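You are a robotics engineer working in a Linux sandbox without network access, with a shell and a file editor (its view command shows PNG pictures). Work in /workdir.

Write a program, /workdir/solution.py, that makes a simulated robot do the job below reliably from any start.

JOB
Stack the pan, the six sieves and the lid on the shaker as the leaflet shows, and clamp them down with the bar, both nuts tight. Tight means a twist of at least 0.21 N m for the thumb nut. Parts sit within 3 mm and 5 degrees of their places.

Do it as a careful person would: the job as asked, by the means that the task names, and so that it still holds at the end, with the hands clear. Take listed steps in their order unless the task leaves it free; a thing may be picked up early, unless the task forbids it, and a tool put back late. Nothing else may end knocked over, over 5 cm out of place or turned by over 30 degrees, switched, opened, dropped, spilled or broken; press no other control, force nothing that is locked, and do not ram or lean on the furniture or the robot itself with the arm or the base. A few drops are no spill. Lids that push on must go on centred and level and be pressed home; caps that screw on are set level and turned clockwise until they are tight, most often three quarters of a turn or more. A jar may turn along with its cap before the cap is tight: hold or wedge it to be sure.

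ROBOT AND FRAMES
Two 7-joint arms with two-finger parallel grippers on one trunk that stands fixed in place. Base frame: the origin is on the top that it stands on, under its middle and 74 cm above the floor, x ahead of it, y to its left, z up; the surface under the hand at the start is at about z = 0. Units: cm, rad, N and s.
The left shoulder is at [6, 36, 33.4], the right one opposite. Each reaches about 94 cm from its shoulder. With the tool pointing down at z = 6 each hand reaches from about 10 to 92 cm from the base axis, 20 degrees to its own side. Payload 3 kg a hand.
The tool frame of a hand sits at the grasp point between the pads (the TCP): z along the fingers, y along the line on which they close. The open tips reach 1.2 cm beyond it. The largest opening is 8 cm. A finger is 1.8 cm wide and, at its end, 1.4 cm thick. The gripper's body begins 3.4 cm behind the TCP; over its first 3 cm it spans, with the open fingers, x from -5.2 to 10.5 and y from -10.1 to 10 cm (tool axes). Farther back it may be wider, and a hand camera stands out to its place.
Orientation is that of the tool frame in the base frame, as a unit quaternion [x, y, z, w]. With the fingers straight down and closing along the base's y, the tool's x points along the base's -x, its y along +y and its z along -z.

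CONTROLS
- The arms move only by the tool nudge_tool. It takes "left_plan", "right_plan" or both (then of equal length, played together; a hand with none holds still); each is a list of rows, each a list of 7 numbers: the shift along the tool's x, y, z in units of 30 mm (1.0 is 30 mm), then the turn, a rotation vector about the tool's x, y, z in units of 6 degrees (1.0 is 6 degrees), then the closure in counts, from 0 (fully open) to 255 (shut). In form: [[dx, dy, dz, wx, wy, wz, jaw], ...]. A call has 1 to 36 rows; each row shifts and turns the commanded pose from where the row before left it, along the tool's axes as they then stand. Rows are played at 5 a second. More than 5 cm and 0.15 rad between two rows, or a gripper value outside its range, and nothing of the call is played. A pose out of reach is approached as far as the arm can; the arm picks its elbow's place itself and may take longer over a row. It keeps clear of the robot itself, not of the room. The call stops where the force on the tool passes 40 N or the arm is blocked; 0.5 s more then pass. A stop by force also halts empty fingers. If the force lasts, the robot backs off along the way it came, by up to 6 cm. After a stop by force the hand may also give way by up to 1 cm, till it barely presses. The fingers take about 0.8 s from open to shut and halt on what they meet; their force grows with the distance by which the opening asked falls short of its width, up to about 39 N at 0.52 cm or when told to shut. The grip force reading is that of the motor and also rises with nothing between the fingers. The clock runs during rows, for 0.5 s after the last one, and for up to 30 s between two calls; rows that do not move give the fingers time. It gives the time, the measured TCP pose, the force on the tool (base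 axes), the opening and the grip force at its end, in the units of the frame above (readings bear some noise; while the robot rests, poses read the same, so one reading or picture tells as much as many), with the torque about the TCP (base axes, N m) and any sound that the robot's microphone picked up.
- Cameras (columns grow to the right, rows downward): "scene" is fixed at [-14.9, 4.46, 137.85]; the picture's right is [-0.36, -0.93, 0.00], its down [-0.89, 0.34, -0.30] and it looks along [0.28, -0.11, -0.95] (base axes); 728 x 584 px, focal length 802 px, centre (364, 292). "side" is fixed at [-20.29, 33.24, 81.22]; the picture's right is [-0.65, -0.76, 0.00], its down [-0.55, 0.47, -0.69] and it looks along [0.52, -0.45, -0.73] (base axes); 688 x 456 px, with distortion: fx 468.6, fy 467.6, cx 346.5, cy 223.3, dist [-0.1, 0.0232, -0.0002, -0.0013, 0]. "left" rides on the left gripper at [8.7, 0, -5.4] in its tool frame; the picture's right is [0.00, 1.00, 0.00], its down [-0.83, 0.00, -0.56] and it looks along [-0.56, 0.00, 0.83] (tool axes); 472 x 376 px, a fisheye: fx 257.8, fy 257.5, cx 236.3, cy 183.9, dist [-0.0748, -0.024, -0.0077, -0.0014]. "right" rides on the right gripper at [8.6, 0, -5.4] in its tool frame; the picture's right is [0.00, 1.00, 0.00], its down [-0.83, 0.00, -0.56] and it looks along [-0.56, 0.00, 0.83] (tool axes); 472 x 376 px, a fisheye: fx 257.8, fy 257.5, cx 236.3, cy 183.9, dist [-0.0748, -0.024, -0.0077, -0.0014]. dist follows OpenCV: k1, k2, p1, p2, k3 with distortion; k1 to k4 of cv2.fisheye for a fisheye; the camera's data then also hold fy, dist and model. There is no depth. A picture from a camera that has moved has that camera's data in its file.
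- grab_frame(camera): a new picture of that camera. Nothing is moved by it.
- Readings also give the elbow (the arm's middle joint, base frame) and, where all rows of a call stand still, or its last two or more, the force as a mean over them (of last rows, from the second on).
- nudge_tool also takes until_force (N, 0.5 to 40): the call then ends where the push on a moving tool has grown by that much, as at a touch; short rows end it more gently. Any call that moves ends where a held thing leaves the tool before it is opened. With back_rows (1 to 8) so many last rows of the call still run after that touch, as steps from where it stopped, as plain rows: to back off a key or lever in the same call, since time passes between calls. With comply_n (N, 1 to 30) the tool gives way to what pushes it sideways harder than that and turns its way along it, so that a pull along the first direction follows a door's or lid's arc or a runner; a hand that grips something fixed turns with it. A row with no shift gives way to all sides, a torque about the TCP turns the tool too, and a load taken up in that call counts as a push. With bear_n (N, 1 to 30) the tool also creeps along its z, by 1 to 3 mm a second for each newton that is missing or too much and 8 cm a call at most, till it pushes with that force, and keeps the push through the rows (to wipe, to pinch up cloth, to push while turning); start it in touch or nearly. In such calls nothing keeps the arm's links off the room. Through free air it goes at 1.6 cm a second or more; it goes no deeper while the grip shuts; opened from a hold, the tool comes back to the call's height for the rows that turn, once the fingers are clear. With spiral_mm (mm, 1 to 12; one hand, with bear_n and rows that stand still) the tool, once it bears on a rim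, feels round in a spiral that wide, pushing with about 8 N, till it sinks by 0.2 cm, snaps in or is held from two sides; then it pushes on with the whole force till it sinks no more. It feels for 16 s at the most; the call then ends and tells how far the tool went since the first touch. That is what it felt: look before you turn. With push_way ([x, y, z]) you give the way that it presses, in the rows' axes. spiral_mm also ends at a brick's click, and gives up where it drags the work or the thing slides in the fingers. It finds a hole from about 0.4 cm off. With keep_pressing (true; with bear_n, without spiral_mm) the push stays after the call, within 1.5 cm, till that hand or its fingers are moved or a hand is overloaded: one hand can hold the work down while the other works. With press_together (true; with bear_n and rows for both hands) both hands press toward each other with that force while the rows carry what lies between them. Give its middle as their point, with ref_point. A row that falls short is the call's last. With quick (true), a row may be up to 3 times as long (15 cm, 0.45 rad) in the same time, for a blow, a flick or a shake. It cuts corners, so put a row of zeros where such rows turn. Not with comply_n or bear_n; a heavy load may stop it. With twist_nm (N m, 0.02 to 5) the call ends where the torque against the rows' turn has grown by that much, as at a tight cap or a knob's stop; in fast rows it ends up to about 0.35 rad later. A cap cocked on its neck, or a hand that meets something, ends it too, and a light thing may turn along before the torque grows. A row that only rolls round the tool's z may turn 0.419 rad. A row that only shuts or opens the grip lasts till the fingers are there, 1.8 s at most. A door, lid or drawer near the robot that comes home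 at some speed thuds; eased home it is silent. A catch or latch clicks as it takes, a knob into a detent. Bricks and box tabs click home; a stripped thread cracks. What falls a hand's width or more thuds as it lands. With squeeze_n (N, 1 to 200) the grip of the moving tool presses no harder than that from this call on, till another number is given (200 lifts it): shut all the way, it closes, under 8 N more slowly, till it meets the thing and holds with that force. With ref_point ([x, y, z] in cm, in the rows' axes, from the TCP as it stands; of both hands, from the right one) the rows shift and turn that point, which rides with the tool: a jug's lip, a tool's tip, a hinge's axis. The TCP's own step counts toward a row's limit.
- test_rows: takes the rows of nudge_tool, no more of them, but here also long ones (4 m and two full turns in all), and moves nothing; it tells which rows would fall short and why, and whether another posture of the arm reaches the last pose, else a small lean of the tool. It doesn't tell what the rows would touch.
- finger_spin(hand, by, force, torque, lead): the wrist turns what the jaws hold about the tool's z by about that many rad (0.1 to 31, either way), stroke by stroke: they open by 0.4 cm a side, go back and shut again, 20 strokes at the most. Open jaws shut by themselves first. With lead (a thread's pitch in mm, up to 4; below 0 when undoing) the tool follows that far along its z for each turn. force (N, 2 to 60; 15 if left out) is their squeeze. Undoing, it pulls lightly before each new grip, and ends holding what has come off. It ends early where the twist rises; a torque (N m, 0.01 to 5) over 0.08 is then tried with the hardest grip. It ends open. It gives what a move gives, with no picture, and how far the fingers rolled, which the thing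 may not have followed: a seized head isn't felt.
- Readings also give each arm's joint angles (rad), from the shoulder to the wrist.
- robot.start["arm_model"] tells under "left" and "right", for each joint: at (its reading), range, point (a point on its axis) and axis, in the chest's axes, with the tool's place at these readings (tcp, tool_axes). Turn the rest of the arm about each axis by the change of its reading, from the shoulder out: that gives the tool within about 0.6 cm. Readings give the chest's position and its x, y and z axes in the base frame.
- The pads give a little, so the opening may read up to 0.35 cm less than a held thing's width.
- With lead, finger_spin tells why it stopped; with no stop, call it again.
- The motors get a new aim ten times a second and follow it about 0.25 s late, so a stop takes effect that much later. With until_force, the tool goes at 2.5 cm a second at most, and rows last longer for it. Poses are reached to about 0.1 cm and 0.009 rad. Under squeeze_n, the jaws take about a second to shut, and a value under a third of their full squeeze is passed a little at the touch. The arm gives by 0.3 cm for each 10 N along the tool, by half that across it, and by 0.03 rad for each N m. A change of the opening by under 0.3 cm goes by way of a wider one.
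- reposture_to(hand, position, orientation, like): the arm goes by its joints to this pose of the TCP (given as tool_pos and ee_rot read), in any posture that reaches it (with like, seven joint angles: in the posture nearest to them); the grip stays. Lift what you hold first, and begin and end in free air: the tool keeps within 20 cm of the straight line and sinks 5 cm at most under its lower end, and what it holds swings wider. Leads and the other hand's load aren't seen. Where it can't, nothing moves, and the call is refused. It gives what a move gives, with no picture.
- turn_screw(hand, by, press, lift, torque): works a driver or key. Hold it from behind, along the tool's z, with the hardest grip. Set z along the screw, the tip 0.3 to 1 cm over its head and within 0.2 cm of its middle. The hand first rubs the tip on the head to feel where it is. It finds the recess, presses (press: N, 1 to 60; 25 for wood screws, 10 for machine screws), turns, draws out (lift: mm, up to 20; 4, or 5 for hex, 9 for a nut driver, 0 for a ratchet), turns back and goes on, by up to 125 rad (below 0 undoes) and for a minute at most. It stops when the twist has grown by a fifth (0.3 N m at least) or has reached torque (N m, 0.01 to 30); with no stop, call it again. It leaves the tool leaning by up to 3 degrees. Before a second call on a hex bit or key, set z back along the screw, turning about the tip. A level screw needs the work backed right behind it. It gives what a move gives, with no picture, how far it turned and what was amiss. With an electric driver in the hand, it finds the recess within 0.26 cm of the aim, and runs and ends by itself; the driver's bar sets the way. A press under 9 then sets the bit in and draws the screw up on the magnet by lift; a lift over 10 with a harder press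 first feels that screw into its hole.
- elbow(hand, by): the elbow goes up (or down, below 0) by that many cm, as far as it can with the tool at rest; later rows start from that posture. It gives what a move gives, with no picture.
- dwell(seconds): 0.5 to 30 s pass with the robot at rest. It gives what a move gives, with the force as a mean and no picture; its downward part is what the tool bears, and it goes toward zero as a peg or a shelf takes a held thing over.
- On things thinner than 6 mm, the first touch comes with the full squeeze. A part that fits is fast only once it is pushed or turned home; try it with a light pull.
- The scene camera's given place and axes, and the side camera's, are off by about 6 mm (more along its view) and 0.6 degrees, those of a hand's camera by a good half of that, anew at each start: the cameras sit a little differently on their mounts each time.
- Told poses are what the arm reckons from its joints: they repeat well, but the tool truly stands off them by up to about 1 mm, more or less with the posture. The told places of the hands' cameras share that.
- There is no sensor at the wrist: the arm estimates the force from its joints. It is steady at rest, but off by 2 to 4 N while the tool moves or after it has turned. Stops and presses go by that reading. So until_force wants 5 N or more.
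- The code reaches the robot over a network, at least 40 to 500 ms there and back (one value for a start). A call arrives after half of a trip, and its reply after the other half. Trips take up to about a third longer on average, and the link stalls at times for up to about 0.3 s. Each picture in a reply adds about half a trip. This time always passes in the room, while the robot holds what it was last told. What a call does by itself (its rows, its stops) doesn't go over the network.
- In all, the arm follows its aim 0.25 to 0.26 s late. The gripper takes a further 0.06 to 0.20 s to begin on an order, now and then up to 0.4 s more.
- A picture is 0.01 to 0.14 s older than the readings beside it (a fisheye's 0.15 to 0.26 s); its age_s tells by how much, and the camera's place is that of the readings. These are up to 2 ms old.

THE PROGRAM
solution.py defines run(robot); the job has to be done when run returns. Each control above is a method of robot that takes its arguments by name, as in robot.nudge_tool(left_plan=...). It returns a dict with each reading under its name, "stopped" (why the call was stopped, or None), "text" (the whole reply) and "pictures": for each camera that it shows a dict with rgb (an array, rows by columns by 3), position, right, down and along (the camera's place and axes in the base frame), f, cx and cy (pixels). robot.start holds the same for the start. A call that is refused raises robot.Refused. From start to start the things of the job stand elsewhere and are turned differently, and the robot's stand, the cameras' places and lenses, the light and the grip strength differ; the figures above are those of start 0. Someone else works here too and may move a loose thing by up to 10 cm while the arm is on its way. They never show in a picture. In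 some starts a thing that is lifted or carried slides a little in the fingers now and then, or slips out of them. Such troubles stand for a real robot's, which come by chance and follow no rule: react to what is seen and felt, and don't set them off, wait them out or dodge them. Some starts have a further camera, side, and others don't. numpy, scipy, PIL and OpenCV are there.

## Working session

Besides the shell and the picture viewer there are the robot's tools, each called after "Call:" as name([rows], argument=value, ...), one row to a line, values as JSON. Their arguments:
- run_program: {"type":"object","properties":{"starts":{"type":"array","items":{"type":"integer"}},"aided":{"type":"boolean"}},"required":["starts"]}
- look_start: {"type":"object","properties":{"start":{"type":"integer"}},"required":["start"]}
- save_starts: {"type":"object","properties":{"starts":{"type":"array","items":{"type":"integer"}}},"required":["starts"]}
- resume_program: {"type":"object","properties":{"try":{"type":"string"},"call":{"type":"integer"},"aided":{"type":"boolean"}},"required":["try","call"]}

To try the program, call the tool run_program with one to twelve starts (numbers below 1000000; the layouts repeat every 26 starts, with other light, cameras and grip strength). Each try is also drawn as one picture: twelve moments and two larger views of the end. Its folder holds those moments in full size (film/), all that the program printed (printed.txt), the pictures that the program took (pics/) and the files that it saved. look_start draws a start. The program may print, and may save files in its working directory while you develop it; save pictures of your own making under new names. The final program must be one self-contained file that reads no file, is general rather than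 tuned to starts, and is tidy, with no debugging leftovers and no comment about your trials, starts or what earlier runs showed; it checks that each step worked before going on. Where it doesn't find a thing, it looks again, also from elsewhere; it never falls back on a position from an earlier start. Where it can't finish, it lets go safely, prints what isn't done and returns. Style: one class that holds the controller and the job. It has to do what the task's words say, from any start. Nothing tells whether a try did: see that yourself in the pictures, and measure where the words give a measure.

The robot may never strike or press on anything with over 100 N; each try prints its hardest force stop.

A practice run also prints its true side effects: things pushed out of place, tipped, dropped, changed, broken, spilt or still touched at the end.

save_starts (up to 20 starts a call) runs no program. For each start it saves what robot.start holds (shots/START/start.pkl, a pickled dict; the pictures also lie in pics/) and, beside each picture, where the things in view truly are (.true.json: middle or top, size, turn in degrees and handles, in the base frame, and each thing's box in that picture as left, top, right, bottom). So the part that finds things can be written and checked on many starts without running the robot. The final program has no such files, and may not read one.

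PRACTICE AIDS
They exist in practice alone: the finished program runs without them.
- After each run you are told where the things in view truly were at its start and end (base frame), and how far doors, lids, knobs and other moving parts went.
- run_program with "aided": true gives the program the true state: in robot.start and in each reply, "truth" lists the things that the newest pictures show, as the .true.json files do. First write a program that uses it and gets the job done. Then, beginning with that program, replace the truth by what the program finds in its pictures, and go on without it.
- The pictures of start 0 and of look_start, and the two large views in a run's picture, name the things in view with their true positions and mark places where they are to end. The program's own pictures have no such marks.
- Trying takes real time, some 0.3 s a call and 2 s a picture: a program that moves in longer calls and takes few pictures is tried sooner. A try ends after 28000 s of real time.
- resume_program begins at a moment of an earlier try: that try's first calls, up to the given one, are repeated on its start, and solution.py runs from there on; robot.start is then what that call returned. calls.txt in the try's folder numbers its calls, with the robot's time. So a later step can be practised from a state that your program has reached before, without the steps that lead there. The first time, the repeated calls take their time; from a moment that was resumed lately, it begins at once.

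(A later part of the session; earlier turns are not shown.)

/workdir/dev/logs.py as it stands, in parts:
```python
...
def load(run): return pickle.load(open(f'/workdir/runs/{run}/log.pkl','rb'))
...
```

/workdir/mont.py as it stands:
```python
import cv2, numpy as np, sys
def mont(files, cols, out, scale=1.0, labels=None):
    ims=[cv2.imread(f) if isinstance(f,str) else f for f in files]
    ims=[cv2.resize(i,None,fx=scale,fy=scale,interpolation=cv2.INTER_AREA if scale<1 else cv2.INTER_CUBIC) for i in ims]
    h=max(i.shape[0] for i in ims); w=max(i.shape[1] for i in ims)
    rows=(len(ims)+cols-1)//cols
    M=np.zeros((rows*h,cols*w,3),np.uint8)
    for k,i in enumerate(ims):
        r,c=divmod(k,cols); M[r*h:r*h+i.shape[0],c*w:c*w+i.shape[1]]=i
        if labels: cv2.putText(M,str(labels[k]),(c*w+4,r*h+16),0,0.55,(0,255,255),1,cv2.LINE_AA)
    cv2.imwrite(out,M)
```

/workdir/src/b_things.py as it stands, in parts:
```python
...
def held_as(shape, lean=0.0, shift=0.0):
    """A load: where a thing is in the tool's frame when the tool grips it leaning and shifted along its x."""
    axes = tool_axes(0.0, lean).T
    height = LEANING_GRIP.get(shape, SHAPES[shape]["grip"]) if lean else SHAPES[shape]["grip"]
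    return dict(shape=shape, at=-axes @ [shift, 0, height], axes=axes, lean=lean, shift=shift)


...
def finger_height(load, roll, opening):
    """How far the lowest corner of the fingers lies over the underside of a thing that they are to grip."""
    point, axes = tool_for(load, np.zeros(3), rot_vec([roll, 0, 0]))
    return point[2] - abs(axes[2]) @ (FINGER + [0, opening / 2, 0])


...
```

```bash
cd /workdir; cat src/o_look.py src/c_see.py
```

```text
    # ------------------------------------------------------------ looking

    def picture(self, camera):
        """A new view from a camera, with the solids that may block it."""
        view = remounted(as_view(self.robot.grab_frame(camera=camera)["pictures"][camera]), self.mounts[camera])
        view["arms"] = [solid((6, y, 0), (0, 0, 12), 8.0) for y in (36, -36)]
        for hand in HANDS:
            centres, radii, _ = arm_balls(hand, self.joints(hand), self.tool_balls(hand))
            view["arms"] += [solid(centre, rounding=radius) for centre, radius in zip(centres, radii)]
        return view

    def look(self, camera):
        view = self.picture(camera)
        self.note(view)
        return view

    def note(self, view):
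        """Brings the list of things up to date with a view."""
        screens = view["arms"] + self.obstacles(loose=False)
        by_hand = view["model"] == "fisheye"

        def blur(at):
            return np.linalg.norm(at - view["origin"]) ** 2 / (100 * view["origin"][2]) if by_hand else 0.6

        def shows(at):
            return (at[0] > -3 and blur(at) < 1.3 and sight_room(view, at, screens) > 0
                    and distance(at * [1, 1, 0], self.fixtures) > 0.8)

        unseen = list(self.things)
        for found in spot_things(view, shows):
            thing = next((old for old in unseen if same_thing(old, found)), None)
            if thing is None:
                thing = dict(found, votes={}, blur=np.inf, sightings=0, reads=0, misses=0)
                self.things.append(thing)
            unseen = [old for old in unseen if old is not thing]
            doubt = blur(found["at"])
            if doubt < 1.3 * thing["blur"] or np.linalg.norm((found["at"] - thing["at"])[:2]) > 2 * doubt + 0.5:
                thing.update(shape=found["shape"], at=found["at"], axes=same_way(found["axes"], thing["axes"]), blur=doubt)
            thing["sightings"] += 1 + by_hand
            name_thing(thing, *(band_vote(view, found) if found["shape"] in ("sieve", "pan") and by_hand else (None, 0.0)))
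        for thing in unseen:
            radius = min(SHAPES[thing["shape"]]["radius"], 5)
            rim = thing["at"] + (radius + 1) * rot_z(np.arange(6.0))[:, :, 0]
            if (by_hand and thing["shape"] in EDGES and blur(thing["at"]) < 0.55 and in_picture(view, rim).all()
                    and sight_room(view, thing["at"] + 1.5 * UP, screens) > radius + 0.5
                    and fit_level(view, thing, 0.45, 0.15)["match"] < 0.5):
                self.forget(thing)

    def knows(self, thing):
        return any(other is thing for other in self.things)

    def forget(self, thing):
        self.things = [other for other in self.things if other is not thing]

    def ring_views(self):
        """Views that may show the shaker: the scene camera's, then those of the hands as they sweep the bench from on high."""
        for hand in HANDS:
            self.park(hand)
        yield self.picture("scene")
        for swing, hand in product((0.0, 0.5, -0.5), HANDS):
            if self.travel(hand, PARKED + swing * np.eye(7)[0]):
                yield self.picture(hand)
            self.park(hand)

    def locate_shaker(self):
        """Finds the shaker and the leaflet, measures the shaker with both hands, and notes what lies about."""
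        for view in self.ring_views():
            contrast, ring = find_ring(view)
            if contrast < 0.3:
                continue
            self.shaker, self.things = np.r_[ring, 0.0], []
            foot, _ = find_leaflet(view, self.shaker)
            self.set_fixtures(foot)
            self.note(view)
            views = [seen for hand in HANDS for seen in self.calibrate_hand(hand, foot)]
            if self.shaker_for:
                break
        else:
            raise Stuck("the shaker was not found")
        shift, self.things = np.r_[self.shaker[:2] - ring, 0], []
        self.set_fixtures(foot + shift)
        if view["model"] != "fisheye":
            self.mounts["scene"][:3] = shift @ view["axes"]
            self.note(remounted(view, self.mounts["scene"]))
        for view in views:
            self.note(view)

    def set_fixtures(self, leaflet):
        self.fixtures = (pole_solids() + shaker_solids(self.shaker) + room_solids(self.shaker)
                         + [leaflet_solid(leaflet[:2], leaflet[2])])

    def calibrate_hand(self, hand, leaflet):
        """Looks at the shaker from all sides and then from between its rods; returns the views, put right."""
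        views, start, doubt = [], self.shaker, 0.2 if self.shaker_for else 1.5
        self.working = hand
        for yaw in range(0, 360, 90):
            if self.reach(self.view_ways(np.r_[self.shaker[:2], RING_TOP], (32, 40), [hand], (yaw, yaw - 30, yaw + 30))):
                views.append(self.picture(hand))
        place, mount, matched = calibrate(views, start, doubt)
        if matched >= 2 or (matched and self.shaker_for):
            if not self.shaker_for:
                self.shaker = place
                self.set_fixtures(leaflet)
            self.shaker_for[hand] = place
            way = self.reach(chain(*(self.seat_ways(hand, "pan", held_as("pan", lean)) for lean in (0, -np.pi / 4))))
            if way:
                self.opening[hand] = 7.0
                for height in (12, 4.5):
                    self.slide(hand, way["point"] + height * UP)
                    views.append(self.picture(hand))
                self.slide(hand, way["point"] + way["back"])
                self.shaker_for[hand], mount, _ = calibrate(views, start, doubt)
            self.mounts[hand] = mount
        return [remounted(view, self.mounts[hand]) for view in views]

    def look_at(self, target, heights, yaws=range(0, 360, 30)):
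        way = self.reach(self.view_ways(target, heights, HANDS, yaws))
        if way:
            self.look(way["hand"])

    def searches(self):
        """Looks from ever more places, pausing after each."""
        yield
        yield from self.read_bands()
        for hand in HANDS:
            self.park(hand)
        for camera in ("scene", *HANDS):
            self.look(camera)
        yield
        yield from self.read_bands()
        for y, x in product((-15, 15, -40, 40), (-18, 0, 22)):
            self.look_at(np.r_[self.shaker[:2] + (x, y), 0], (30, 40))
            yield
            yield from self.read_bands()

    def read_bands(self):
        """Looks closely at each sieve or pan that has no name yet, pausing after each look."""
        for thing, sides in product(list(self.things), ((0, 360), (0, 180), (180, 360))):
            if thing["name"] is None and thing["reads"] < 5 and self.knows(thing):
                thing["reads"] += 1
                self.look_at(thing["at"], (13, 18, 26, 36), range(*sides, 30))
                yield

    def find(self, name):
        for _ in self.searches():
            found = [thing for thing in self.things if thing["name"] == name and thing["misses"] < 6]
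            if found:
                return max(found, key=lambda thing: min(thing["sightings"], 6) - 2 * thing["misses"])
        raise Stuck(f"the {name} was not found within reach")


# ---------------------------------------------------------------- the cameras

CELL = 0.25
FAINT = 0.04
MOUNT_DOUBT = np.array([0.25, 0.25, 0.4, 0.005, 0.005, 0.005])
ARM_DOUBT = np.array([0.04, 0.04, 0.04, 0.0015, 0.0015, 0.0015])
MAP = np.moveaxis(np.mgrid[-8:72:CELL, -70:106:CELL], 0, 2)


def as_view(picture):
    """A picture as the camera data, colours and edges that the functions below work on."""
    rgb = picture["rgb"].astype(np.float32)
    height, width = rgb.shape[:2]
    red, green, blue = np.moveaxis(rgb, 2, 0)
    view = dict(origin=np.array(picture["position"], float), model=picture.get("model"), dist=picture.get("dist"),
                axes=np.stack([picture["right"], picture["down"], picture["along"]], 1),
                focal=np.array([picture["f"], picture.get("fy", picture["f"])]),
                centre=np.array([picture["cx"], picture["cy"]]), usable=np.zeros((height, width), np.float32), rgb=rgb,
                plain=np.dstack([(red + green + blue) / 3, 1.5 * (blue - red), 1.5 * (green - (red + blue) / 2)]))
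    view["edges"] = edge_tensor(view["plain"])
    view["usable"][2:-2, 2:-2] = 1
    if view["model"] == "fisheye":
        v, u = np.mgrid[:height, :width]
        view["usable"] *= (np.hypot(u - width / 2, v - height / 2) < 0.48 * width) & (v < 0.9 * height)
    return view


def edge_tensor(plain):
    """The products of a picture's slopes along its columns and rows, against the brightness round about."""
    plain = cv2.GaussianBlur(plain, (0, 0), 0.6)
    level = cv2.GaussianBlur(plain[..., 0], (0, 0), 4)[..., None] + 12
    du, dv = np.gradient(plain, axis=1) / level, np.gradient(plain, axis=0) / level
    return np.dstack([(du * du).sum(2), (du * dv).sum(2), (dv * dv).sum(2)])


def remounted(view, mount):
    """The view with its camera shifted and turned on its mount (six numbers, in the camera's axes)."""
    return dict(view, origin=view["origin"] + view["axes"] @ mount[:3], axes=view["axes"] @ rot_vec(mount[3:]))


def project(view, points):
    """Pixels of points (..., 3); those behind the camera or far aside fall outside the picture."""
    local = (points - view["origin"]) @ view["axes"]
    k, aside = view["dist"], np.hypot(local[..., 0], local[..., 1]) + 1e-9
    angle = np.arctan2(aside, local[..., 2])
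    if view["model"] == "fisheye":
        a2 = angle * angle
        flat = local[..., :2] * (angle * (1 + a2 * (k[0] + a2 * (k[1] + a2 * (k[2] + a2 * k[3])))) / aside)[..., None]
    else:
        flat = local[..., :2] / np.maximum(local[..., 2:], 1e-3)
        if k is not None:
            r2 = np.minimum((flat ** 2).sum(-1, keepdims=True), 4)
            flat = (flat * (1 + r2 * (k[0] + r2 * (k[1] + r2 * k[4])) + 2 * (flat @ [k[3], k[2]])[..., None])
                    + r2 * [k[3], k[2]])
    return np.where(angle[..., None] < 1.2, view["centre"] + view["focal"] * flat, -100)


def sample(image, pixels, method=cv2.INTER_LINEAR):
    grid = pixels.astype(np.float32).reshape(len(pixels), -1, 2)
    return cv2.remap(image, grid, None, method).reshape(pixels.shape[:-1] + image.shape[2:])


def in_picture(view, points):
    return sample(view["usable"], project(view, points)) > 0.99


def sight_room(view, point, solids):
    """How much of the bench round a point shows past the solids, as a radius; below zero the point is hidden."""
    share = np.linspace(1, 3 / np.linalg.norm(point - view["origin"]), 80)
    return (distance(view["origin"] + share[:, None] * (point - view["origin"]), solids) / share).min()


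def at_height(xy, z):
    return np.concatenate([xy, np.broadcast_to(z, np.shape(xy)[:-1])[..., None]], -1)


def kernel_grid(reach):
    steps = np.arange(-round(reach / CELL), round(reach / CELL) + 1) * CELL
    return np.meshgrid(steps, steps, indexing="ij")


def mean_over(image, shape):
    """For each cell of a map, the mean of the map over a shape centred there."""
    return cv2.filter2D(image, -1, (shape / shape.sum()).astype(np.float32), borderType=cv2.BORDER_CONSTANT)


def find_ring(view):
    """How well the best dark ring on a colourless plate shows, and its middle."""
    pixels = project(view, at_height(MAP, RING_TOP))
    grey, usable = np.log(sample(view["rgb"], pixels) + 8).mean(2), sample(view["usable"], pixels)
    x, y = kernel_grid(5)
    radius, sector = np.hypot(x, y), np.floor((np.arctan2(y, x) / np.pi + 1) * 4) % 8
    contrast = []
    for k in range(8):
        inside, ring, outside = (mean_over(grey, (sector == k) & (radius > low) & (radius < high))
                                 for low, high in ((1.4, 2.4), (2.8, 3.4), (3.8, 4.6)))
        contrast.append(np.minimum(inside, outside) - ring)
    score = np.sort(contrast, 0)[1:4].mean(0) * (mean_over(usable, radius < 5) > 0.99)
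    best = np.unravel_index(score.argmax(), score.shape)
    return float(score[best]), MAP[best].copy()
```

```bash
cd /workdir; cat src/d_fit.py src/e_spot.py
```

```text
# ---------------------------------------------------------------- fitting outlines

# The edges that outline a shape: the radius or the half sides, the height, the part that shows and a shift along x.
NEAR, FAR, ALL = 1, -1, 0
EDGES = {
    "shaker": [(3.44, 5.46, NEAR, 0), (3.44, 5.91, FAR, 0), (2.79, 5.89, NEAR, 0), (2.79, 5.48, FAR, 0),
               ((4.53, 7.54), 5.18, NEAR, 0), ((4.53, 7.54), 5.52, FAR, 0), ((6.95, 8.45), 4.07, FAR, 0)],
    "pan": [(2.8, 2.61, NEAR, 0), (2.82, 0.48, NEAR, 0), (2.94, 2.68, FAR, 0), (2.75, 0.71, FAR, 0)],
    "sieve": [(2.79, 2.43, NEAR, 0), (2.94, 2.13, NEAR, 0), (2.91, 0.75, NEAR, 0), (2.96, 2.44, FAR, 0), (2.75, 0.7, FAR, 0)],
    "lid": [(2.88, 1.02, NEAR, 0), (1.55, 0.94, NEAR, 0), (0.94, 3.02, NEAR, 0),
            (2.91, 0.96, FAR, 0), (1.55, 1.41, FAR, 0), (0.7, 3.18, FAR, 0)],
    "nut": [(1.43, 1.82, NEAR, 0), (1.46, 0.55, NEAR, 0), (1.43, 1.78, FAR, 0), (0.42, 1.79, ALL, 0)],
    "bar": [((7.69, 1.59), 0.0, NEAR, 0), ((7.69, 1.59), 1.14, FAR, 0), (1.0, 1.17, ALL, 0),
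            (0.48, 1.16, ALL, STUD_SPAN), (0.48, 1.16, ALL, -STUD_SPAN)],
}
LEVEL = np.eye(6)[[0, 1, 5]]


def outline(shape, eye):
    """Points on the edges of a shape that show from the eye, and the edges' directions, in the shape's frame."""
    points, tangents = [], []
    for size, height, part, shift in EDGES[shape]:
        if np.ndim(size):
            xs, ys = (np.linspace(0.4 - half, half - 0.4, int(4 * half) + 2) for half in size)
            rows = np.array([(x, s * size[1], 0, s) for s in (1, -1) for x in xs]
                            + [(s * size[0], y, s, 0) for s in (1, -1) for y in ys])
            xy, outward = rows[:, :2], rows[:, 2:]
        else:
            outward = rot_z(np.linspace(0, 2 * np.pi, 8 + int(16 * size), endpoint=False))[:, :2, 0]
            xy = size * outward + [shift, 0]
        shows = part * ((eye[:2] - xy) * outward).sum(1) >= 0
        points.append(at_height(xy[shows], height))
        tangents.append(np.cross(at_height(outward[shows], 0.0), UP))
    return np.concatenate(points), np.concatenate(tangents)


def edge_normals(view, points, tangents):
    pixels = project(view, points)
    along = project(view, points + 0.01 * tangents) - pixels
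    return pixels, along[:, ::-1] * [1, -1] / (np.linalg.norm(along, axis=1, keepdims=True) + 1e-9)


def edge_strength(view, pixels, normals):
    """How strongly the picture changes across, and not along, an edge with these normals."""
    xx, xy, yy = np.moveaxis(sample(view["edges"], pixels, cv2.INTER_CUBIC), -1, 0)
    across = xx * normals[..., 0] ** 2 + 2 * xy * normals[..., 0] * normals[..., 1] + yy * normals[..., 1] ** 2
    return np.maximum(np.sqrt(abs(across)) - np.sqrt(abs(xx + yy - across)), 0) * (sample(view["usable"], pixels) > 0.99)


def match_edges(view, points, tangents, reach):
    """For each point the nearby pixel where an edge runs its way, that edge's normal and the match's weight."""
    pixels, normals = edge_normals(view, points, tangents)
    steps = np.arange(-reach, reach + 0.01, 0.125)
    strength = edge_strength(view, pixels[:, None] + steps[:, None] * normals[:, None], normals[:, None])
    peaks = (strength[:, 1:-1] > strength[:, :-2]) & (strength[:, 1:-1] >= strength[:, 2:])
    strength = strength[:, 1:-1] * peaks
    best = (strength / (1 + (steps[1:-1] / reach) ** 2)).argmax(1)
    found = strength[np.arange(len(best)), best]
    return pixels + steps[1:-1][best, None] * normals, normals, found ** 2 / (found ** 2 + FAINT ** 2)


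def moved(thing, twist):
    """A thing after a shift and a turn about its place, six numbers in base axes."""
    return dict(thing, at=thing["at"] + twist[:3], axes=rot_vec(twist[3:]) @ thing["axes"])


def seen_outline(view, thing):
    return outline(thing["shape"], (view["origin"] - thing["at"]) @ thing["axes"])


def search_pose(view, thing, twists, penalties=0.0):
    """The thing moved by the one of the twists (n, 6) that best lays its outline on edges."""
    points, tangents = (local @ thing["axes"].T for local in seen_outline(view, thing))
    _, normals = edge_normals(view, thing["at"] + points, tangents)
    tried = thing["at"] + twists[:, None, :3] + points @ np.swapaxes(rot_vec(twists[:, 3:]), 1, 2)
    strength = edge_strength(view, project(view, tried), normals)
    return moved(thing, twists[((strength / (strength + FAINT)).mean(1) - penalties).argmax()])


def twist_grid(freedoms, *ranges):
    """Twists that step through the freedoms (rows of six), each over its range: a reach and a step."""
    steps = [np.arange(-round(reach / step), round(reach / step) + 1) * step for reach, step in ranges]
    return np.stack(np.meshgrid(*steps), -1).reshape(-1, len(ranges)) @ freedoms


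def fit_pose(view, thing, freedoms, reaches=(2.5, 1.5, 1.5)):
    """Moves a thing till its outline lies on the edges; each freedom is a twist as large as the doubt about it.

    The thing that is returned also tells the share of its outline that found an edge, and its twist's covariance.
    """
    amounts, steps = np.zeros(len(freedoms)), 1e-3 * np.eye(len(freedoms))
    for reach in reaches:
        now = moved(thing, amounts @ freedoms)
        points, tangents = seen_outline(view, now)
        pixels, normals, weights = match_edges(view, now["at"] + points @ now["axes"].T, tangents @ now["axes"].T, reach)

        def misses(amounts):
            there = moved(thing, amounts @ freedoms)
            return ((project(view, there["at"] + points @ there["axes"].T) - pixels) * normals).sum(1)

        slopes = np.stack([misses(amounts + step) - misses(amounts - step) for step in steps], 1) / 2e-3
        for _ in range(6):
            miss = misses(amounts)
            weighted = slopes.T * weights / (1 + (miss / 0.6) ** 2)
            spread = np.linalg.inv(weighted @ slopes + np.eye(len(amounts)))
            amounts = amounts - spread @ (weighted @ miss + amounts)
    return dict(moved(thing, amounts @ freedoms), doubt=freedoms.T @ spread @ freedoms,
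                match=float((weights / (1 + (misses(amounts) / 0.8) ** 4)).mean()))


def fit_level(view, thing, reach, step=0.1):
    """Fits a thing that stands at a known height, within reach of where it is thought to be."""
    return fit_pose(view, search_pose(view, thing, twist_grid(LEVEL[:2], (reach, step), (reach, step))), 0.3 * LEVEL[:2])


def fit_round(view, shape, centre):
    """Fits a round thing on the bench to a circle that was seen, which may be its edge at any height."""
    sight = centre - view["origin"]
    drift = sight / sight[2]
    freedoms = np.c_[rot_z(np.arctan2(drift[1], drift[0])).T[:2], np.zeros((2, 3))]
    guess = dict(shape=shape, at=(centre + drift * (1.5 - centre[2])) * [1, 1, 0], axes=np.eye(3))
    twists = twist_grid(freedoms, (0.3 + 1.2 * np.hypot(*drift[:2]), 0.12), (0.36, 0.12))
    return fit_pose(view, search_pose(view, guess, twists), 0.3 * LEVEL[:2])


def fit_bar(view, bar):
    """Fits the bar, which may lie on the bench, on its rest or aslant between the two."""
    fits, sight = [], view["origin"] - bar["at"]
    for height, pitch in [(0, 0), (1.4, 0)] + [(7.7 * abs(pitch), pitch) for pitch in (-0.16, -0.1, 0.1, 0.16)]:
        yaw = np.arctan2(bar["axes"][1, 0], bar["axes"][0, 0])
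        guess = dict(bar, at=bar["at"] + sight * (height - bar["at"][2]) / sight[2], axes=rot_z(yaw) @ rot_y(pitch))
        guess = search_pose(view, guess, twist_grid(LEVEL, (0.75, 0.15), (0.75, 0.15), (0.075, 0.015)))
        fits.append(fit_pose(view, guess, np.diag([0.3, 0.3, 0.15, 0.04, 0.04, 0.03])))
    return max(fits, key=lambda fit: fit["match"])


def fit_load(view, load, tcp, axes):
    """The load as it lies in the fingers now: it may have slid, most likely toward their tips, and tipped."""
    expected = dict(shape=load["shape"], at=tcp + axes @ load["at"], axes=axes @ load["axes"])
    shifts, tip = np.c_[axes.T, np.zeros((3, 3))], np.r_[np.cross(axes[:, 1], expected["at"] - tcp), axes[:, 1]]
    amounts = twist_grid(np.eye(3), (0.6, 0.1), (1.0, 0.1), (0.24, 0.03))
    slid = search_pose(view, expected, amounts @ [shifts[0], shifts[2], tip], abs(amounts) @ [0.15, 0.03, 0.15])
    kept, slid = (fit_pose(view, thing, np.r_[0.04 * shifts, [0.01 * tip]], (2, 1.5)) for thing in (expected, slid))
    if slid["match"] < max(kept["match"] + 0.1, 0.35):
        return dict(load, match=kept["match"])
    return dict(load, at=(slid["at"] - tcp) @ axes * [1, 0, 1], axes=axes.T @ slid["axes"], match=slid["match"])


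def as_shaker(place):
    return dict(shape="shaker", at=np.r_[place[:2], 0.0], axes=rot_z(place[2]))


def calibrate(views, place, doubt):
    """From one hand's views of the empty shaker: the shaker's place (x, y, yaw) and how the camera sits on its mount.

    Each view shows the shaker a little off; that twist is put down to the place, the mount and the arm's own error.
    """
    doubts = np.r_[doubt, doubt, doubt / 10, MOUNT_DOUBT]
    values = np.zeros(len(doubts))
    for reach in (1.6, 0.4, 0.0):
        shaker = as_shaker(place + values[:3])
        normal, push, matched = np.diag(doubts ** -2.0), -values / doubts ** 2, 0
        for view in views:
            view = remounted(view, values[3:])
            seen = search_pose(view, shaker, twist_grid(LEVEL[:2], (reach, 0.1), (reach, 0.1)))
            seen = fit_pose(view, seen, np.diag([0.5, 0.5, 0.5, 0.02, 0.02, 0.03]))
            if seen["match"] > 0.35:
                axes = view["axes"].T
                by_mount = np.block([[-axes, 0 * axes], [np.cross(shaker["at"] - view["origin"], axes), -axes]]).T
                slopes = np.c_[LEVEL.T, by_mount]
                weighted = slopes.T @ np.linalg.inv(seen["doubt"] + by_mount * ARM_DOUBT ** 2 @ by_mount.T)
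                normal += weighted @ slopes
                push += weighted @ np.r_[seen["at"] - shaker["at"], turn_between(shaker["axes"], seen["axes"])]
                matched += 1
        values += np.linalg.solve(normal, push)
    return place + values[:3], values[3:], matched


# ---------------------------------------------------------------- spotting things on the bench

# The tints of the sieves' bands, as red against green and blue against green: the direction in degrees, and the strength.
TINTS = dict(zip(SIEVES, ((52, 0.4), (117, 0.32), (-133, 0.45), (-64, 0.7), (-24, 0.8), (-2, 0.8))))
YAWS = np.radians(np.arange(0, 180, 6))


def chroma(colours):
    """Red and blue against green, as shares of the brightness that calm down in the dark."""
    return (colours[..., ::2] - colours[..., 1:2]) / (colours.mean(-1, keepdims=True) + 10)


def tints(view, points):
    """The chroma of the picture at these points, with the bench, which is the bluest thing about, taken for grey."""
    spots = at_height(MAP[::6, ::6].reshape(-1, 2), 0.0)
    spots = spots[in_picture(view, spots)]
    spots = spots[np.argsort(np.linalg.norm(spots - points.reshape(-1, 3).mean(0), axis=1))[:700]]
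    colours = sample(view["rgb"], project(view, spots))
    blueness = chroma(colours) @ [-1, 1]
    bench = np.median(colours[blueness >= np.median(blueness)], 0) + 1
    return chroma(sample(view["rgb"], project(view, points)) * bench.mean() / bench)


def band_vote(view, thing):
    """The name that the wall of a sieve or the pan shows, and a weight up to 1 for how tall and strong it shows."""
    eye = view["origin"] - thing["at"]
    wall = thing["at"] + 2.92 * rot_z(np.arctan2(eye[1], eye[0]) + np.linspace(-0.8, 0.8, 15))[:, :, 0]
    wall = wall + np.multiply.outer([[0.75], [1.15], [1.45], [1.75], [2.13]], UP)
    tall = min(np.linalg.norm(project(view, wall[0, 7]) - project(view, wall[-1, 7])), 10) / 12
    if tall < 0.25 or np.hypot(*eye[:2]) < 6 or not in_picture(view, wall).all():
        return None, 0.0
    red, blue = np.median(tints(view, wall[1:-1]), (0, 1))
    strength = np.hypot(red, blue)
    if strength > 0.2:
        name = max(TINTS, key=lambda name: np.cos(np.arctan2(blue, red) - np.radians(TINTS[name][0])))
        return name, tall * min(strength / TINTS[name][1], 1) ** 2
    return ("pan", tall ** 1.5) if strength < 0.07 else (None, 0.0)


def edge_field(view, height):
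    """For each cell of the map at that height, the doubled direction of the edge there, as long as the edge is clear."""
    pixels = project(view, at_height(MAP, height))
    blur = 0.3 * CELL * view["focal"][0] / max(view["origin"][2], 10)
    yy, xy, xx = np.moveaxis(edge_tensor(sample(cv2.GaussianBlur(view["plain"], (0, 0), blur), pixels)), 2, 0)
    weight = cv2.erode(sample(view["usable"], pixels), None) / (xx + yy + FAINT ** 2)
    return (xx - yy) * weight, 2 * xy * weight


def contour_score(field, size, yaw=0.0):
    """For each cell, how much of a circle (size is its radius) or rectangle (its half sides) round it shows as edges."""
    x, y = kernel_grid(np.max(size) + 1)
    if np.ndim(size):
        along, across = np.moveaxis(abs(np.dstack([x, y]) @ rot_z(yaw)[:2, :2]) - size, 2, 0)
        weight, normal = np.exp(-(np.maximum(along, across) / 0.45) ** 2), yaw + np.pi / 2 * (across > along)
    else:
        weight, normal = np.exp(-((np.hypot(x, y) - size) / 0.25) ** 2), np.arctan2(y, x)
    return sum(cv2.filter2D(part, -1, weight * wave(2 * normal) / weight.sum()) for part, wave in zip(field, (np.cos, np.sin)))


def rest_scores(view):
    """For each yaw and cell, how much of the bar's rest, two blocks and a web, shows brown there."""
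    points = at_height(MAP, 1.0)
    brown = (np.minimum(*np.moveaxis(tints(view, points) * [1, -1], 2, 0)) > 0.23) & in_picture(view, points)
    places = [abs(np.dstack(kernel_grid(5.5)) @ rot_z(yaw)[:2, :2]) for yaw in YAWS]
    shapes = [(place[..., 0] < 4.6) & (place[..., 1] < np.where(place[..., 0] > 3.4, 2.5, 1.0)) for place in places]
    return [mean_over(brown.astype(np.float32), shape) for shape in shapes]


def spot_things(view, shows):
    """The things that a picture shows on the bench; shows tells whether a point of the bench is in sight."""
    low, discs = edge_field(view, 1.2), ("sieve", "pan", "lid")
    scores = [(discs, 2.45, 0.52, [contour_score(edge_field(view, 2.45), 2.85)]),
              (discs, 1.2, 0.54, [contour_score(low, 2.9)]),
              (("tin",), 9.0, 0.75, [contour_score(edge_field(view, 9.0), 3.72)]),
              (("nut",), 1.2, 0.62, [contour_score(low, 1.48)]),
              (("bar",), 1.2, 0.48, [contour_score(low, BAR_HALF[:2], yaw) for yaw in YAWS]),
              (("rest",), 1.0, 0.35, rest_scores(view))]
    found = []
    for shapes, height, enough, by_yaw in scores:
        score = np.max(by_yaw, 0)
        peaks = np.argwhere((score == cv2.dilate(score, np.ones((15, 15)))) & (score > enough))
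        for i, j in sorted(peaks, key=lambda cell: -score[tuple(cell)]):
            at = np.r_[MAP[i, j], 0]
            if not shows(at + 1.5 * UP):
                continue
            thing = dict(shape=shapes[0], at=at, axes=rot_z(YAWS[np.argmax([turned[i, j] for turned in by_yaw])]), match=1.0)
            if shapes[0] == "bar":
                thing = fit_bar(view, thing)
            elif shapes[0] in EDGES:
                thing = max((fit_round(view, shape, at + height * UP) for shape in shapes), key=lambda fit: fit["match"])
            taken = [part for other in found if other["shape"] != "bar" for part in thing_solids(other)]
            if score[i, j] + thing["match"] > enough + 0.6 and distance(thing["at"] + UP, taken) > 0.8:
                found.append(thing)
                if shapes[0] in ("bar", "rest"):
                    break
    return found


def find_leaflet(view, shaker):
    """The middle of the leaflet's foot and its yaw, where paper best meets bench, and the contrast there."""
    up, across = np.array([np.sin(LEAFLET_LEAN), 0, np.cos(LEAFLET_LEAN)]), np.array([0, 1.0, 0])
    pairs = [(y * across + 1.2 * up, y * across - [1.2, 0, 0]) for y in np.linspace(-19, 19, 12)]
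    pairs += [(s * up + side * 19.8 * across, s * up + side * 22.2 * across) for s in np.linspace(2, 16, 6) for side in (1, -1)]
    places = twist_grid(np.eye(3), (8, 0.5), (18, 0.5), (0.14, 0.035)) + [shaker[0] + 21, shaker[1], 0]
    points = at_height(places[:, :2], 0.0)[:, None] + np.reshape(pairs, (-1, 3)) @ np.swapaxes(rot_z(places[:, 2]), 1, 2)
    paper = np.clip(tints(view, points) @ [2.5, -2.5], 0, 1) * (sample(view["plain"], project(view, points))[..., 0] > 50)
    usable = in_picture(view, points)
    contrast = ((paper[:, ::2] - paper[:, 1::2]) * usable[:, ::2] * usable[:, 1::2]).mean(1)
    return places[contrast.argmax()], contrast.max()


def same_thing(known, found):
    apart = np.linalg.norm((known["at"] - found["at"])[:2])
    if {known["shape"], found["shape"]} & {"bar", "rest", "tin"}:
        return known["shape"] == found["shape"] and apart < (3 if found["shape"] == "tin" else np.inf if found["shape"] == "rest" else 4)
    return apart < 2.5


def same_way(axes, old):
    """The axes of a thing whose ends look alike, pointing the way that they did before."""
    return axes if axes[:, 0] @ old[:, 0] > 0 else axes @ rot_z(np.pi)


def name_thing(thing, vote, weight):
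    """A sieve or the pan gets its name once the votes on its wall are clear; a good new look outweighs old ones."""
    thing["name"] = thing["shape"]
    if thing["shape"] in ("sieve", "pan"):
        votes = thing["votes"] = {name: old * (1 - weight) for name, old in thing["votes"].items()}
        votes[vote] = votes.get(vote, 0) + weight
        name = max(votes, key=votes.get)
        thing["name"] = name if 3 * votes[name] - 2 * sum(votes.values()) > 0.25 else None
        thing["shape"] = "pan" if thing["name"] == "pan" else "sieve"
```

```bash
cd /workdir/dev; cat w.py c4.py logs.py mkres.py show.py; cat mc.py mc2.py; ls ../runs | tail -30
```

```text
# ======== DEV WRAPPER
import pickle, time, traceback, sys
np.set_printoptions(precision=2, suppress=True, linewidth=170)
LOG=[]; MOV=open('moves.txt','w'); KEY=[]
def say(*a): print(*a,file=MOV,flush=True)
def key(*a): say('!!',*a); print(*a)
class Spy:
    def __init__(s,r): s.r=r; s.start=r.start; s.Refused=r.Refused; s.clock=0; s.n=0; s.truth=None
    def __getattr__(s,n):
        def f(**k):
            s.n+=1
            try: o=getattr(s.r,n)(**k)
            except s.Refused as e:
                say(s.n,'REFUSED',n,e,{a:np.round(b,2) if isinstance(b,list) else b for a,b in k.items() if 'plan' not in a}); s.bad=s.__dict__.get('bad',0)+1
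                if s.bad>200: raise SystemExit
                raise
            if n!='grab_frame':
                h=k.get('hand') or ('left' if 'left_plan' in k else 'right')
                t=[l for l in o['text'].split('\n') if not l.startswith(('left_','right_','chest','clock','hardest press','stops so far')) and 'joints allow' not in l and not l.startswith('stopped in')]
                x=f" dq{abs(np.array(o[h+'_joint angles'])-k['like']).max():.2f}" if 'like' in k else ''
                say(s.n,n[:5],h[0],o[h+'_tool_pos'],'w',o[h+'_width'],'F',o[h+'_force'],f"t{o['clock']:.0f} dt{o['clock']-s.clock:.1f}"+x,(o['stopped'] or '')[:90],t or ''); s.clock=o['clock']
                if 'out of reach' in o['text']: key('LIMIT',s.n)
                if o['stopped'] and 'until_force' not in k and 'twist_nm' not in k and n!='finger_spin': key('DROP' if 'left the tool' in o['stopped'] else 'STOP '+o['stopped'][:90],s.n,n[:5],o[h+'_tool_pos'])
                if any(w in o['text'] for w in('thud','crack','click')): key('SOUND',s.n,t)
            else: s.last=o
            return o
        return f
def brief(t): return f"{t.get('name') or '?'}{t['at'][:2].round(1)}"
def plain(d): return d and {k:v for k,v in d.items() if k!='thing'}
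class Dev(SieveStacker):
    def picture(s,c):
        v=super().picture(c); r=s.robot.last; tag=sys._getframe(1).f_code.co_name
        if tag=='look': tag=sys._getframe(2).f_code.co_name
        LOG.append(dict(cam=c,tag=tag,call=s.robot.n,pic=r['pictures'][c],state={k:x for k,x in s.state.items() if k not in('pictures','truth')},truth=r.get('truth'),aim=dict(s.aim),held={h:plain(x) for h,x in s.held.items()},shaker=s.shaker,shaker_for=dict(s.shaker_for),mount=s.mounts[c].copy(),things=[dict(t) for t in s.things],placed=list(s.placed),opening=dict(s.opening)))
        say(s.robot.n,'PIC',len(LOG)-1,c,tag); return v
    def tru(s,name,at):
        T=[t for t in LOG[-1]['truth'] or [] if name in t['name'] and 'rest' not in t['name']]
        if not T: return ''
        t=min(T,key=lambda t:np.linalg.norm(t['centre']-at)); return f"TRUE-fit {(t['centre']-at).round(2)} tilt {t.get('tilt')}"
    def note(s,v):
        a=list(s.things); super().note(v)
        say('   note +',[brief(t) for t in s.things if not any(t is u for u in a)],'-',[brief(t) for t in a if not s.knows(t)])
    def locate_shaker(s):
        o=super().locate_shaker(); say('SHAKER',o,s.shaker_for,s.mounts,[brief(t) for t in s.things]); return o
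    def find(s,n):
        t=super().find(n); say('FIND',n,t and brief(t),t and t.get('votes'),t and t.get('misses')); return t
    def reach(s,w):
        t0=time.process_time(); w=super().reach(w); who=sys._getframe(1).f_code.co_name
        say('REACH',who,w and (w['hand'],w['point'],'lean',w.get('load') and round(np.degrees(w['load']['lean'])),w.get('direct'),w['back'],round(w['cost'],1)),f'cpu {time.process_time()-t0:.1f}')
        if not w and who!='calibrate_hand': key('NOREACH',who,s.robot.n)
        return w
    def examine(s,h,t):
        o=super().examine(h,t); say('EXAMINE',o,brief(t),t['at'],s.tru(t['name'] or 'sieve',t['at']+t['axes'][:,2]*SHAPES[t['shape']]['height']/2)); return o
    def take(s,t,w):
        n=t['name']; o=super().take(t,w); say('TAKE',n,o)
        if not o: print('NOTAKE',n,s.robot.n,end='; '); say('!! NOTAKE',n)
        return o
    def drag(s,h,t,w):
        a=t['at'].copy(); super().drag(h,t,w); key('DRAG',t['name'],s.robot.n,a,w['pull'],t['at'],'lean',w['load']['lean'])
    def check_load(s,h,v):
        a=dict(s.held[h]); super().check_load(h,v); b=s.held[h]; tp,ta=s.pose(h)
        say('LOAD match',round(b['match'],2),'slid',b['at']-a['at'],np.degrees(turn_between(a['axes'],b['axes'])),s.tru(b['thing']['name'],tp+ta@(b['at']+b['axes'][:,2]*SHAPES[b['shape']]['height']/2)))
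        if abs(b['at']-a['at']).max()>0.25: key('SLID',b['thing']['name'],s.robot.n,b['at']-a['at'],np.degrees(turn_between(a['axes'],b['axes'])).round(0))
    def aim_at_seat(s,h,n,off,v):
        at=super().aim_at_seat(h,n,off,v); say('AIM',n,at,at-s.seat_place(h,n,off)); return at
    def feel_for_seat(s,h,p,c):
        n=s.robot.n; o=super().feel_for_seat(h,p,c); say('TOUCH',o,s.pose(h)[0]-p)
        if s.robot.n>n+2: key('FELT',s.robot.n,(s.robot.n-n)//3+1,o,s.pose(h)[0]-p)
        return o
    def inspect_seat(s,h,n,at,*a):
        p,ok=super().inspect_seat(h,n,at,*a)
        m=p and (p['at']-at,'tilt',round(np.degrees(np.arccos(min(p['axes'][2,2],1))),1),'match',round(p['match'],2))
        say('INSPECT',n,round(ok,2),m,s.tru(n,at+UP*SHAPES[shape_of(n)]['height']/2))
        if ok>1 and n!='nut': key('UNSEATED',n,s.robot.n,m)
        return p,ok
    def set_aside(s,h,*a):
        if s.held[h]: key('ASIDE',s.held[h]['thing']['name'],s.robot.n)
        return super().set_aside(h,*a)
    def wring(s,*a):
        o=super().wring(*a); s.tw=getattr(s,'tw',[])+[round(float(o),2)]; say('WRING',o); return o
    def screw_down(s,*a):
        s.tw=[]; s.sp=[]; o=super().screw_down(*a); key('NUT',o,s.sp,s.tw); return o
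    def spin(s,*a,**k):
        o=super().spin(*a,**k); s.sp.append(round(o[0])); return o
def run(robot):
    J=Dev(Spy(robot)); t0=time.process_time()
    if PREP: PREP(J)
    try: J.run()
    except Exception: key(traceback.format_exc()[-1200:])
    finally:
        key('clock',round(J.state['clock']),'calls',J.robot.n,'pics',len(LOG),'cpu',round(time.process_time()-t0))
        pickle.dump(LOG,open('log.pkl','wb'))
PREP=None
from ev import *
def state(run,k):
    L=load(run); l=L[k]; J,v=rebuild(run,l,L); J.things=[dict(t) for t in l['things']]; J.shaker=l['shaker']; J.shaker_for=l['shaker_for']; J.held={h:None for h in HANDS}
    v0=rebuild(run,L[0],L)[1]; c,ring=find_ring(as_view(L[0]['pic'])); foot,_=find_leaflet(as_view(L[0]['pic']),np.r_[ring,0]); J.set_fixtures(foot+np.r_[J.shaker[:2]-ring,0]); J.foot=foot+np.r_[J.shaker[:2]-ring,0]
    return J,L
if __name__=='__main__':
  for run,k,name,off in (('030_start17',55,'nut',-6.2),('030_start18',63,'bar',0)):
    J,L=state(run,k); print(J.shaker,J.foot,[(t['name'],t['at'],round(np.degrees(np.arctan2(t['axes'][1,0],t['axes'][0,0]))),round(t['blur'],2)) for t in J.things])
    t=[t for t in J.things if t['name']==name][0]
    shape=t['shape']; leans,shifts,rolls=GRIPS[shape if shape in GRIPS else 'disc'][1]
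    res=[]
    for lean,shift,spin,roll in product(np.radians(leans),shifts,np.radians((0,180) if shape=='bar' else range(0,360,10)),np.radians(rolls)):
        g=dict(load=held_as(shape,lean,shift),spin=spin,roll=roll); p,a=grip_pose(t,g); tb=hand_balls(SHAPES[shape]['opening']); b=p+tb[:,:3]@a.T
        S=J.obstacles(t); d=np.array([distance(b,[s])-tb[:,3] for s in S]); i,j=np.unravel_index(d.argmin(),d.shape)
        res.append((d.min().round(2),round(np.degrees(lean)),shift,round(np.degrees(spin)),round(np.degrees(roll)),'solid',S[i][:6].round(1),'ball',tb[j]))
    for r in sorted(res,key=lambda r:-r[0])[:10]: print(*r)
from lib import *
def load(run): return pickle.load(open(f'/workdir/runs/{run}/log.pkl','rb'))
def crop(l,at,half=80,K=3,gamma=.7,draw=None,v=None):
    v=v or as_view(l['pic']); im=cv2.resize(l['pic']['rgb'][:,:,::-1],None,fx=K,fy=K,interpolation=cv2.INTER_CUBIC)
    im=(255*(im/255.)**gamma).astype(np.uint8)
    for P,col in draw or []:
        for u in (project(v,P)+.5)*K-.5: cv2.circle(im,(int(round(u[0])),int(round(u[1]))),0,col,-1)
    u=(project(v,np.array(at,float))*K).astype(int); H=half*K; im=cv2.copyMakeBorder(im,H+400,H+400,H+400,H+400,0)
    return im[u[1]+400:u[1]+400+2*H,u[0]+400:u[0]+400+2*H]
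def tr(l,name,near=None):
    T=[t for t in l['truth'] if name in t['name'] and not (name=='bar' and 'rest' in t['name'])]
    if not T: return None
    near=l['state'][l['cam']+'_tool_pos'] if near is None and l['cam'] in HANDS else near
    return min(T,key=lambda t:np.linalg.norm(np.array(t['centre'])-near)) if near is not None else T[0]
CAL=pickle.load(open('/workdir/dev/calib.pkl','rb'))
def view(run,l):
    v=as_view(l['pic']); return remounted(v,CAL[int(run.split('start')[1])][l['cam']][1]) if l['cam'] in HANDS else v
def thing_of(t):
    n=t['name']; c=np.array(t['centre'],float)
    shape={'catch pan':'pan','sieve lid':'lid','thumb nut':'nut','clamp bar':'bar','bar rest':'rest'}.get(n,'sieve' if n.endswith(' sieve') else None)
    if not shape: return None
    z=c[2]-SHAPES[shape]['height']/2
    return dict(shape=shape,name=n.split()[0] if shape=='sieve' else shape,at=np.r_[c[:2],z if z>.2 else 0],axes=rot_z(np.radians(t['yaw'])) if shape in('bar','rest') else np.eye(3),tilt=t.get('tilt'))
def pts(v,t): return t['at']+seen_outline(v,t)[0]@t['axes'].T
"""python mkres.py RUN K : writes dev/res.py, which restores the state of log entry K; prints the call to resume at"""
from c4 import *
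import base64
run,k=sys.argv[1],int(sys.argv[2]); J,L=state(run,k); l=L[k]
J.things=[dict(t,misses=0,reads=0) for t in J.things]
mounts={c:([m['mount'] for m in L if m['cam']==c] or [np.zeros(6)])[-1] for c in ('left','right','scene')}
mounts['scene']=([m['mount'] for m in L[1:] if m['cam']=='scene'] or [np.zeros(6)])[-1]
S=dict(shaker=J.shaker,shaker_for=J.shaker_for,fixtures=J.fixtures,things=J.things,placed=J.placed,mounts=mounts,opening=l['opening'])
open('res.py','w').write(f'''
import base64
def PREP(J):
    global STEPS
    J.__dict__.update(pickle.loads(base64.b64decode({base64.b64encode(pickle.dumps(S))!r})))
    J.locate_shaker=lambda:None; done=len(J.placed); inst=J.install; cnt=[0]
    def install(n,o):
        cnt[0]+=1
        if cnt[0]>done: inst(n,o)
    J.install=install
''')
print(l['call'],l['tag'],J.placed,l['held'])
from logs import *
run=sys.argv[1]; L=load(run); ks=list(map(int,sys.argv[2:]))
ims=[(255*(L[k]['pic']['rgb'][:,:,::-1]/255.)**.75).astype(np.uint8) for k in ks]
mont(ims,min(3,len(ks)),'/workdir/v/show.png',1.0 if len(ks)>2 else 1.6,[f"{k} {L[k]['cam']} {L[k]['tag']}" for k in ks])
from ev import *
def pts_(t):
    if t['shape'] in('bar','rest'):
        h=(7.7,1.6) if t['shape']=='bar' else (4.6,2.5)
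        P=np.array([(x*h[0],y*h[1],0) for x in np.linspace(-1,1,15) for y in(-1,0,1)]); return t['at']*[1,1,0]+P@t['axes'].T
    return t['at']*[1,1,0]+SHAPES[t['shape']]['radius']*rot_z(np.linspace(0,6.28,30))[:,:,0]
def stacker(sh,leaf):
    st={}
    for h in HANDS:
        p,a=tool_pose(h,PARKED); st.update({h+'_joint angles':PARKED,h+'_tool_pos':p,h+'_ee_rot':Rotation.from_matrix(a).as_quat(),h+'_width':8})
    r=FR(); r.start=st; J=SieveStacker(r); J.shaker=np.r_[sh,0.]; J.set_fixtures(np.array(leaf)); return J
def layout(seed,tight=True):
    g=np.random.default_rng(seed); sh=np.array(SHK[g.integers(26)],float)
    leaf=np.r_[sh+[g.uniform(18.6,21.6),g.uniform(-8,8)],g.uniform(-.04,.07)]
    J=stacker(sh,leaf)
    box=[solid(np.r_[sh,0],(*BOX_HALF,BOX_TOP)),solid(np.r_[sh,0],(1,10,1))]; lf=[solid(np.r_[leaf[:2],0]+rot_z(leaf[2])[:,0]*10,(10,21,5),0,rot_z(leaf[2]))]
    T=[dict(shape='rest',name='rest',at=np.r_[sh+[12,23.5],0],axes=rot_z(np.pi/2))]
    for n in ['bar','nut','nut','pan',*SIEVES,'lid']:
        for _ in range(10000):
            lo,hi=([-18,-15],[24,40]) if n=='bar' else ([-24,-40],[25,8]) if n=='nut' else ([-25,-40],[24,42])
            t=dict(shape=shape_of(n),name=n,at=np.r_[sh+g.uniform(lo,hi),0],axes=rot_z(g.uniform(0,6.28)*(n=='bar')),votes={},blur=.1,sightings=5,misses=0,reads=0)
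            P=pts_(t)
            if t['at'][0]<10 or not -47<t['at'][1]<75 or min(np.hypot(*(t['at'][:2]-[6,y])) for y in(36,-36))<19 or np.hypot(*t['at'][:2])<13: continue
            if distance(P,box).min()>.5 and distance(P,lf).min()>2.3 and min(np.linalg.norm(P[:,None]-pts_(u),axis=2).min() for u in T)>2.4: break
        T.append(t)
    J.things=T; return J
def trial(seed):
    J=layout(seed); out=[]
    for name,off in STEPS:
        t=[t for t in J.things if t['name']==name][0]
        w=next(J.pick_ways(t,name,off),None)
        if w is None: out.append((seed,name,(t['at'][:2]-J.shaker[:2]).round(1).tolist(),round(np.degrees(np.arctan2(t['axes'][1,0],t['axes'][0,0]))),J.shaker[:2].tolist()))
        J.forget(t); J.placed.append(name)
    return out
if __name__=='__main__':
    from multiprocessing import Pool
    a,b=map(int,sys.argv[1:3]); t0=time.time()
    with Pool(2) as p: R=p.map(trial,range(a,b),1)
    for r in R:
        for x in r: print(x)
    print(sum(map(bool,R)),'of',len(R),time.time()-t0)
from mc import *
def tight(seed,n):
    g=np.random.default_rng(seed); sh=np.array(SHK[g.integers(26)],float)
    leaf=np.r_[sh+[g.uniform(18.6,21.6),g.uniform(-8,8)],g.uniform(-.04,.07)]
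    J=stacker(sh,leaf)
    box=[solid(np.r_[sh,0],(*BOX_HALF,BOX_TOP)),solid(np.r_[sh,0],(1,10,1))]; lf=[solid(np.r_[leaf[:2],0]+rot_z(leaf[2])[:,0]*10,(10,21,5),0,rot_z(leaf[2]))]
    while True:
        t=dict(shape=shape_of(n),name=n,at=np.r_[sh+g.uniform([-20,-22],[20,22]),0],axes=rot_z(g.uniform(0,6.28)*(n=='bar')),votes={},blur=.1,sightings=5,misses=0,reads=0)
        P=pts_(t); d=distance(P,box).min(); e=distance(P,lf).min()
        if d>0.1 and e>0.5 and (d<2.5 or e<2.5 and g.random()<.4) and min(np.hypot(*(t['at'][:2]-[6,y])) for y in(36,-36))>17: break
    J.things=[t]; J.placed=[s for s,_ in STEPS[:[s for s,_ in STEPS].index(n)]]
    return J,t,d,e
def trial(a):
    seed,n=a; J,t,d,e=tight(seed,n)
    w=next(J.pick_ways(t,n,6.2*(n=='nut')),None)
    return n,w and ('pull' in w and 'drag' or 'grip'),seed,(t['at'][:2]-J.shaker[:2]).round(1).tolist(),round(np.degrees(np.arctan2(t['axes'][1,0],t['axes'][0,0]))),round(float(d),1),round(float(e),1)
if __name__=='__main__':
    from multiprocessing import Pool
    N=int(sys.argv[1]); t0=time.time()
    for n in sys.argv[2:]:
        with Pool(2) as p: R=p.map(trial,[(s,n) for s in range(N)],1)
        for r in R:
            if r[1] is None: print(r)
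        print(n,sum(r[1] is None for r in R),'fail',sum(r[1]=='drag' for r in R),'drag of',len(R),round(time.time()-t0))
029_start3
029_start6
029_start9
030_start10
030_start11
030_start16
030_start17
030_start18
030_start19
030_start20
030_start23
030_start24
031_start17
032_start18
033_start18
034_start18
035_start17
036_start17
037_start53
037_start57
037_start63
037_start64
037_start65
037_start66
037_start67
037_start69
037_start70
037_start73
037_start74
037_start77
```

```bash
cd /workdir/dev; cat ev.py lib.py; cat > d1.py <<'E'
from c4 import *
run='037_start57'; L=load(run)
for k,l in enumerate(L):
    if k>58: print(k,l['cam'],l['tag'],l['call'],l['placed'][-1:], [(t['at'].round(2),np.degrees(np.arcsin(t['axes'][2,0])).round(1)) for t in l['things'] if t['name']=='bar'])
for lean in (0,-15,15,-30,30,-45):
    print(lean,[round(max(0.05-finger_height(held_as('bar',np.radians(lean),0),np.radians(r),4.4),0),2) for r in (0,9,-9)])
E
python d1.py; grep -n "FIND bar" -A6 ../runs/037_start57/moves.txt | head -40
```

```text
from logs import *
class FR: pass
def true_list(T):
    out=[]
    for t in T:
        u=thing_of(t)
        if u: out.append(u)
        elif 'tin' in t['name']: out.append(dict(shape='tin',name='tin',at=np.r_[t['centre'][:2],0]))
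    return out
def rebuild(run,l,L):
    """a stacker in the state of log entry l, and its view"""
    i=int(run.split('start')[1])%26
    r=FR(); r.start=l['state']; r.grab_frame=lambda camera: dict(pictures={camera:l['pic']})
    J=SieveStacker(r); J.shaker=np.r_[SHK[i],0.]; J.held=dict(l['held']); J.placed=list(l.get('placed',[]))
    J.opening=l.get('opening') or {h:J.width(h) for h in HANDS}
    lf=[t for t in truth(i) if t['name']=='leaflet']
    J.set_fixtures(np.r_[np.array(lf[0]['centre'][:2])-[10.3,0],0] if lf else J.shaker+[20.6,0,0])
    c=l['cam']
    if 'mount' in l: J.mounts[c]=[m for m in L if m['cam']==c][-1]['mount']
    elif c in HANDS: J.mounts[c]=CAL[i][c][1]
    return J,J.picture(c)
import sys,pickle,time,json,glob
sys.path[:0]=['/workdir']
exec(''.join(open(f).read() for f in sorted(glob.glob('/workdir/src/[a-y]_*.py'))))
from mont import mont
np.set_printoptions(precision=2,suppress=True,linewidth=170)
def start(i): return pickle.load(open(f'/workdir/shots/{i}/start.pkl','rb'))
def truth(i):
    T=[]
    for j in (i,i+26):
      for f in sorted(glob.glob(f'/workdir/shots/{j}/pics/*.true.json')):
        for t in json.load(open(f))['things']:
            if not any(u['name']==t['name'] and u['centre']==t['centre'] for u in T): T.append(t)
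    return T
SHK={0:(31,-8.5),1:(31,1.5),2:(31,-8.5),3:(31,-3.5),4:(31,-3.5),5:(31,-3.5),6:(31,-3.5),7:(31,6.5),8:(31,6.5),9:(31,-3.5),10:(31,6.5),11:(31,-3.5),12:(26,6.5),13:(31,16.5),14:(31,6.5),15:(31,46.5),16:(31,6.5),17:(31,-3.5),18:(31,16.5),19:(31,6.5),20:(31,6.5),21:(31,26.5),22:(26,31.5),23:(31,-3.5),24:(31,-8.5),25:(26,1.5)}
59 right look_at 248 ['lid'] [(array([47.05,  4.8 ,  1.43]), np.float64(-1.8))]
60 right look_at 250 ['lid'] [(array([47.05,  4.8 ,  1.43]), np.float64(-1.8))]
61 right look_at 252 ['lid'] [(array([46.49,  6.35,  1.14]), np.float64(9.5))]
62 left look_at 256 ['lid'] [(array([46.61,  6.31,  1.19]), np.float64(8.3))]
63 right look_at 260 ['lid'] [(array([46.61,  6.31,  1.19]), np.float64(8.3))]
64 right look_at 262 ['lid'] [(array([46.61,  6.31,  1.19]), np.float64(8.3))]
65 right look_at 265 ['lid'] [(array([46.61,  6.31,  1.19]), np.float64(8.3))]
66 right look_at 267 ['lid'] [(array([46.61,  6.31,  1.19]), np.float64(8.3))]
67 right look_at 269 ['lid'] [(array([46.61,  6.31,  1.19]), np.float64(8.3))]
0 [0, np.float64(0.37), np.float64(0.37)]
-15 [0, np.float64(0.56), np.float64(0.56)]
15 [0, np.float64(0.56), np.float64(0.56)]
-30 [np.float64(0.09), np.float64(0.65), np.float64(0.65)]
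30 [np.float64(0.09), np.float64(0.65), np.float64(0.65)]
-45 [np.float64(0.08), np.float64(0.65), np.float64(0.65)]
364:FIND bar bar[46.7  6.2] {} 0
365-REACH fetch None cpu 1.0
366-!! NOREACH fetch 233
367:FIND bar bar[46.7  6.2] {} 3
368-REACH fetch None cpu 0.6
369-!! NOREACH fetch 233
370-234 repos r [19.71, -36.07, 73.35] w 3.0 F [1.8, 0.5, -1.0] t399 dt4.3 dq0.00  
371-235 PIC 53 scene searches
372-   note + [] - []
373-236 PIC 54 left searches
```

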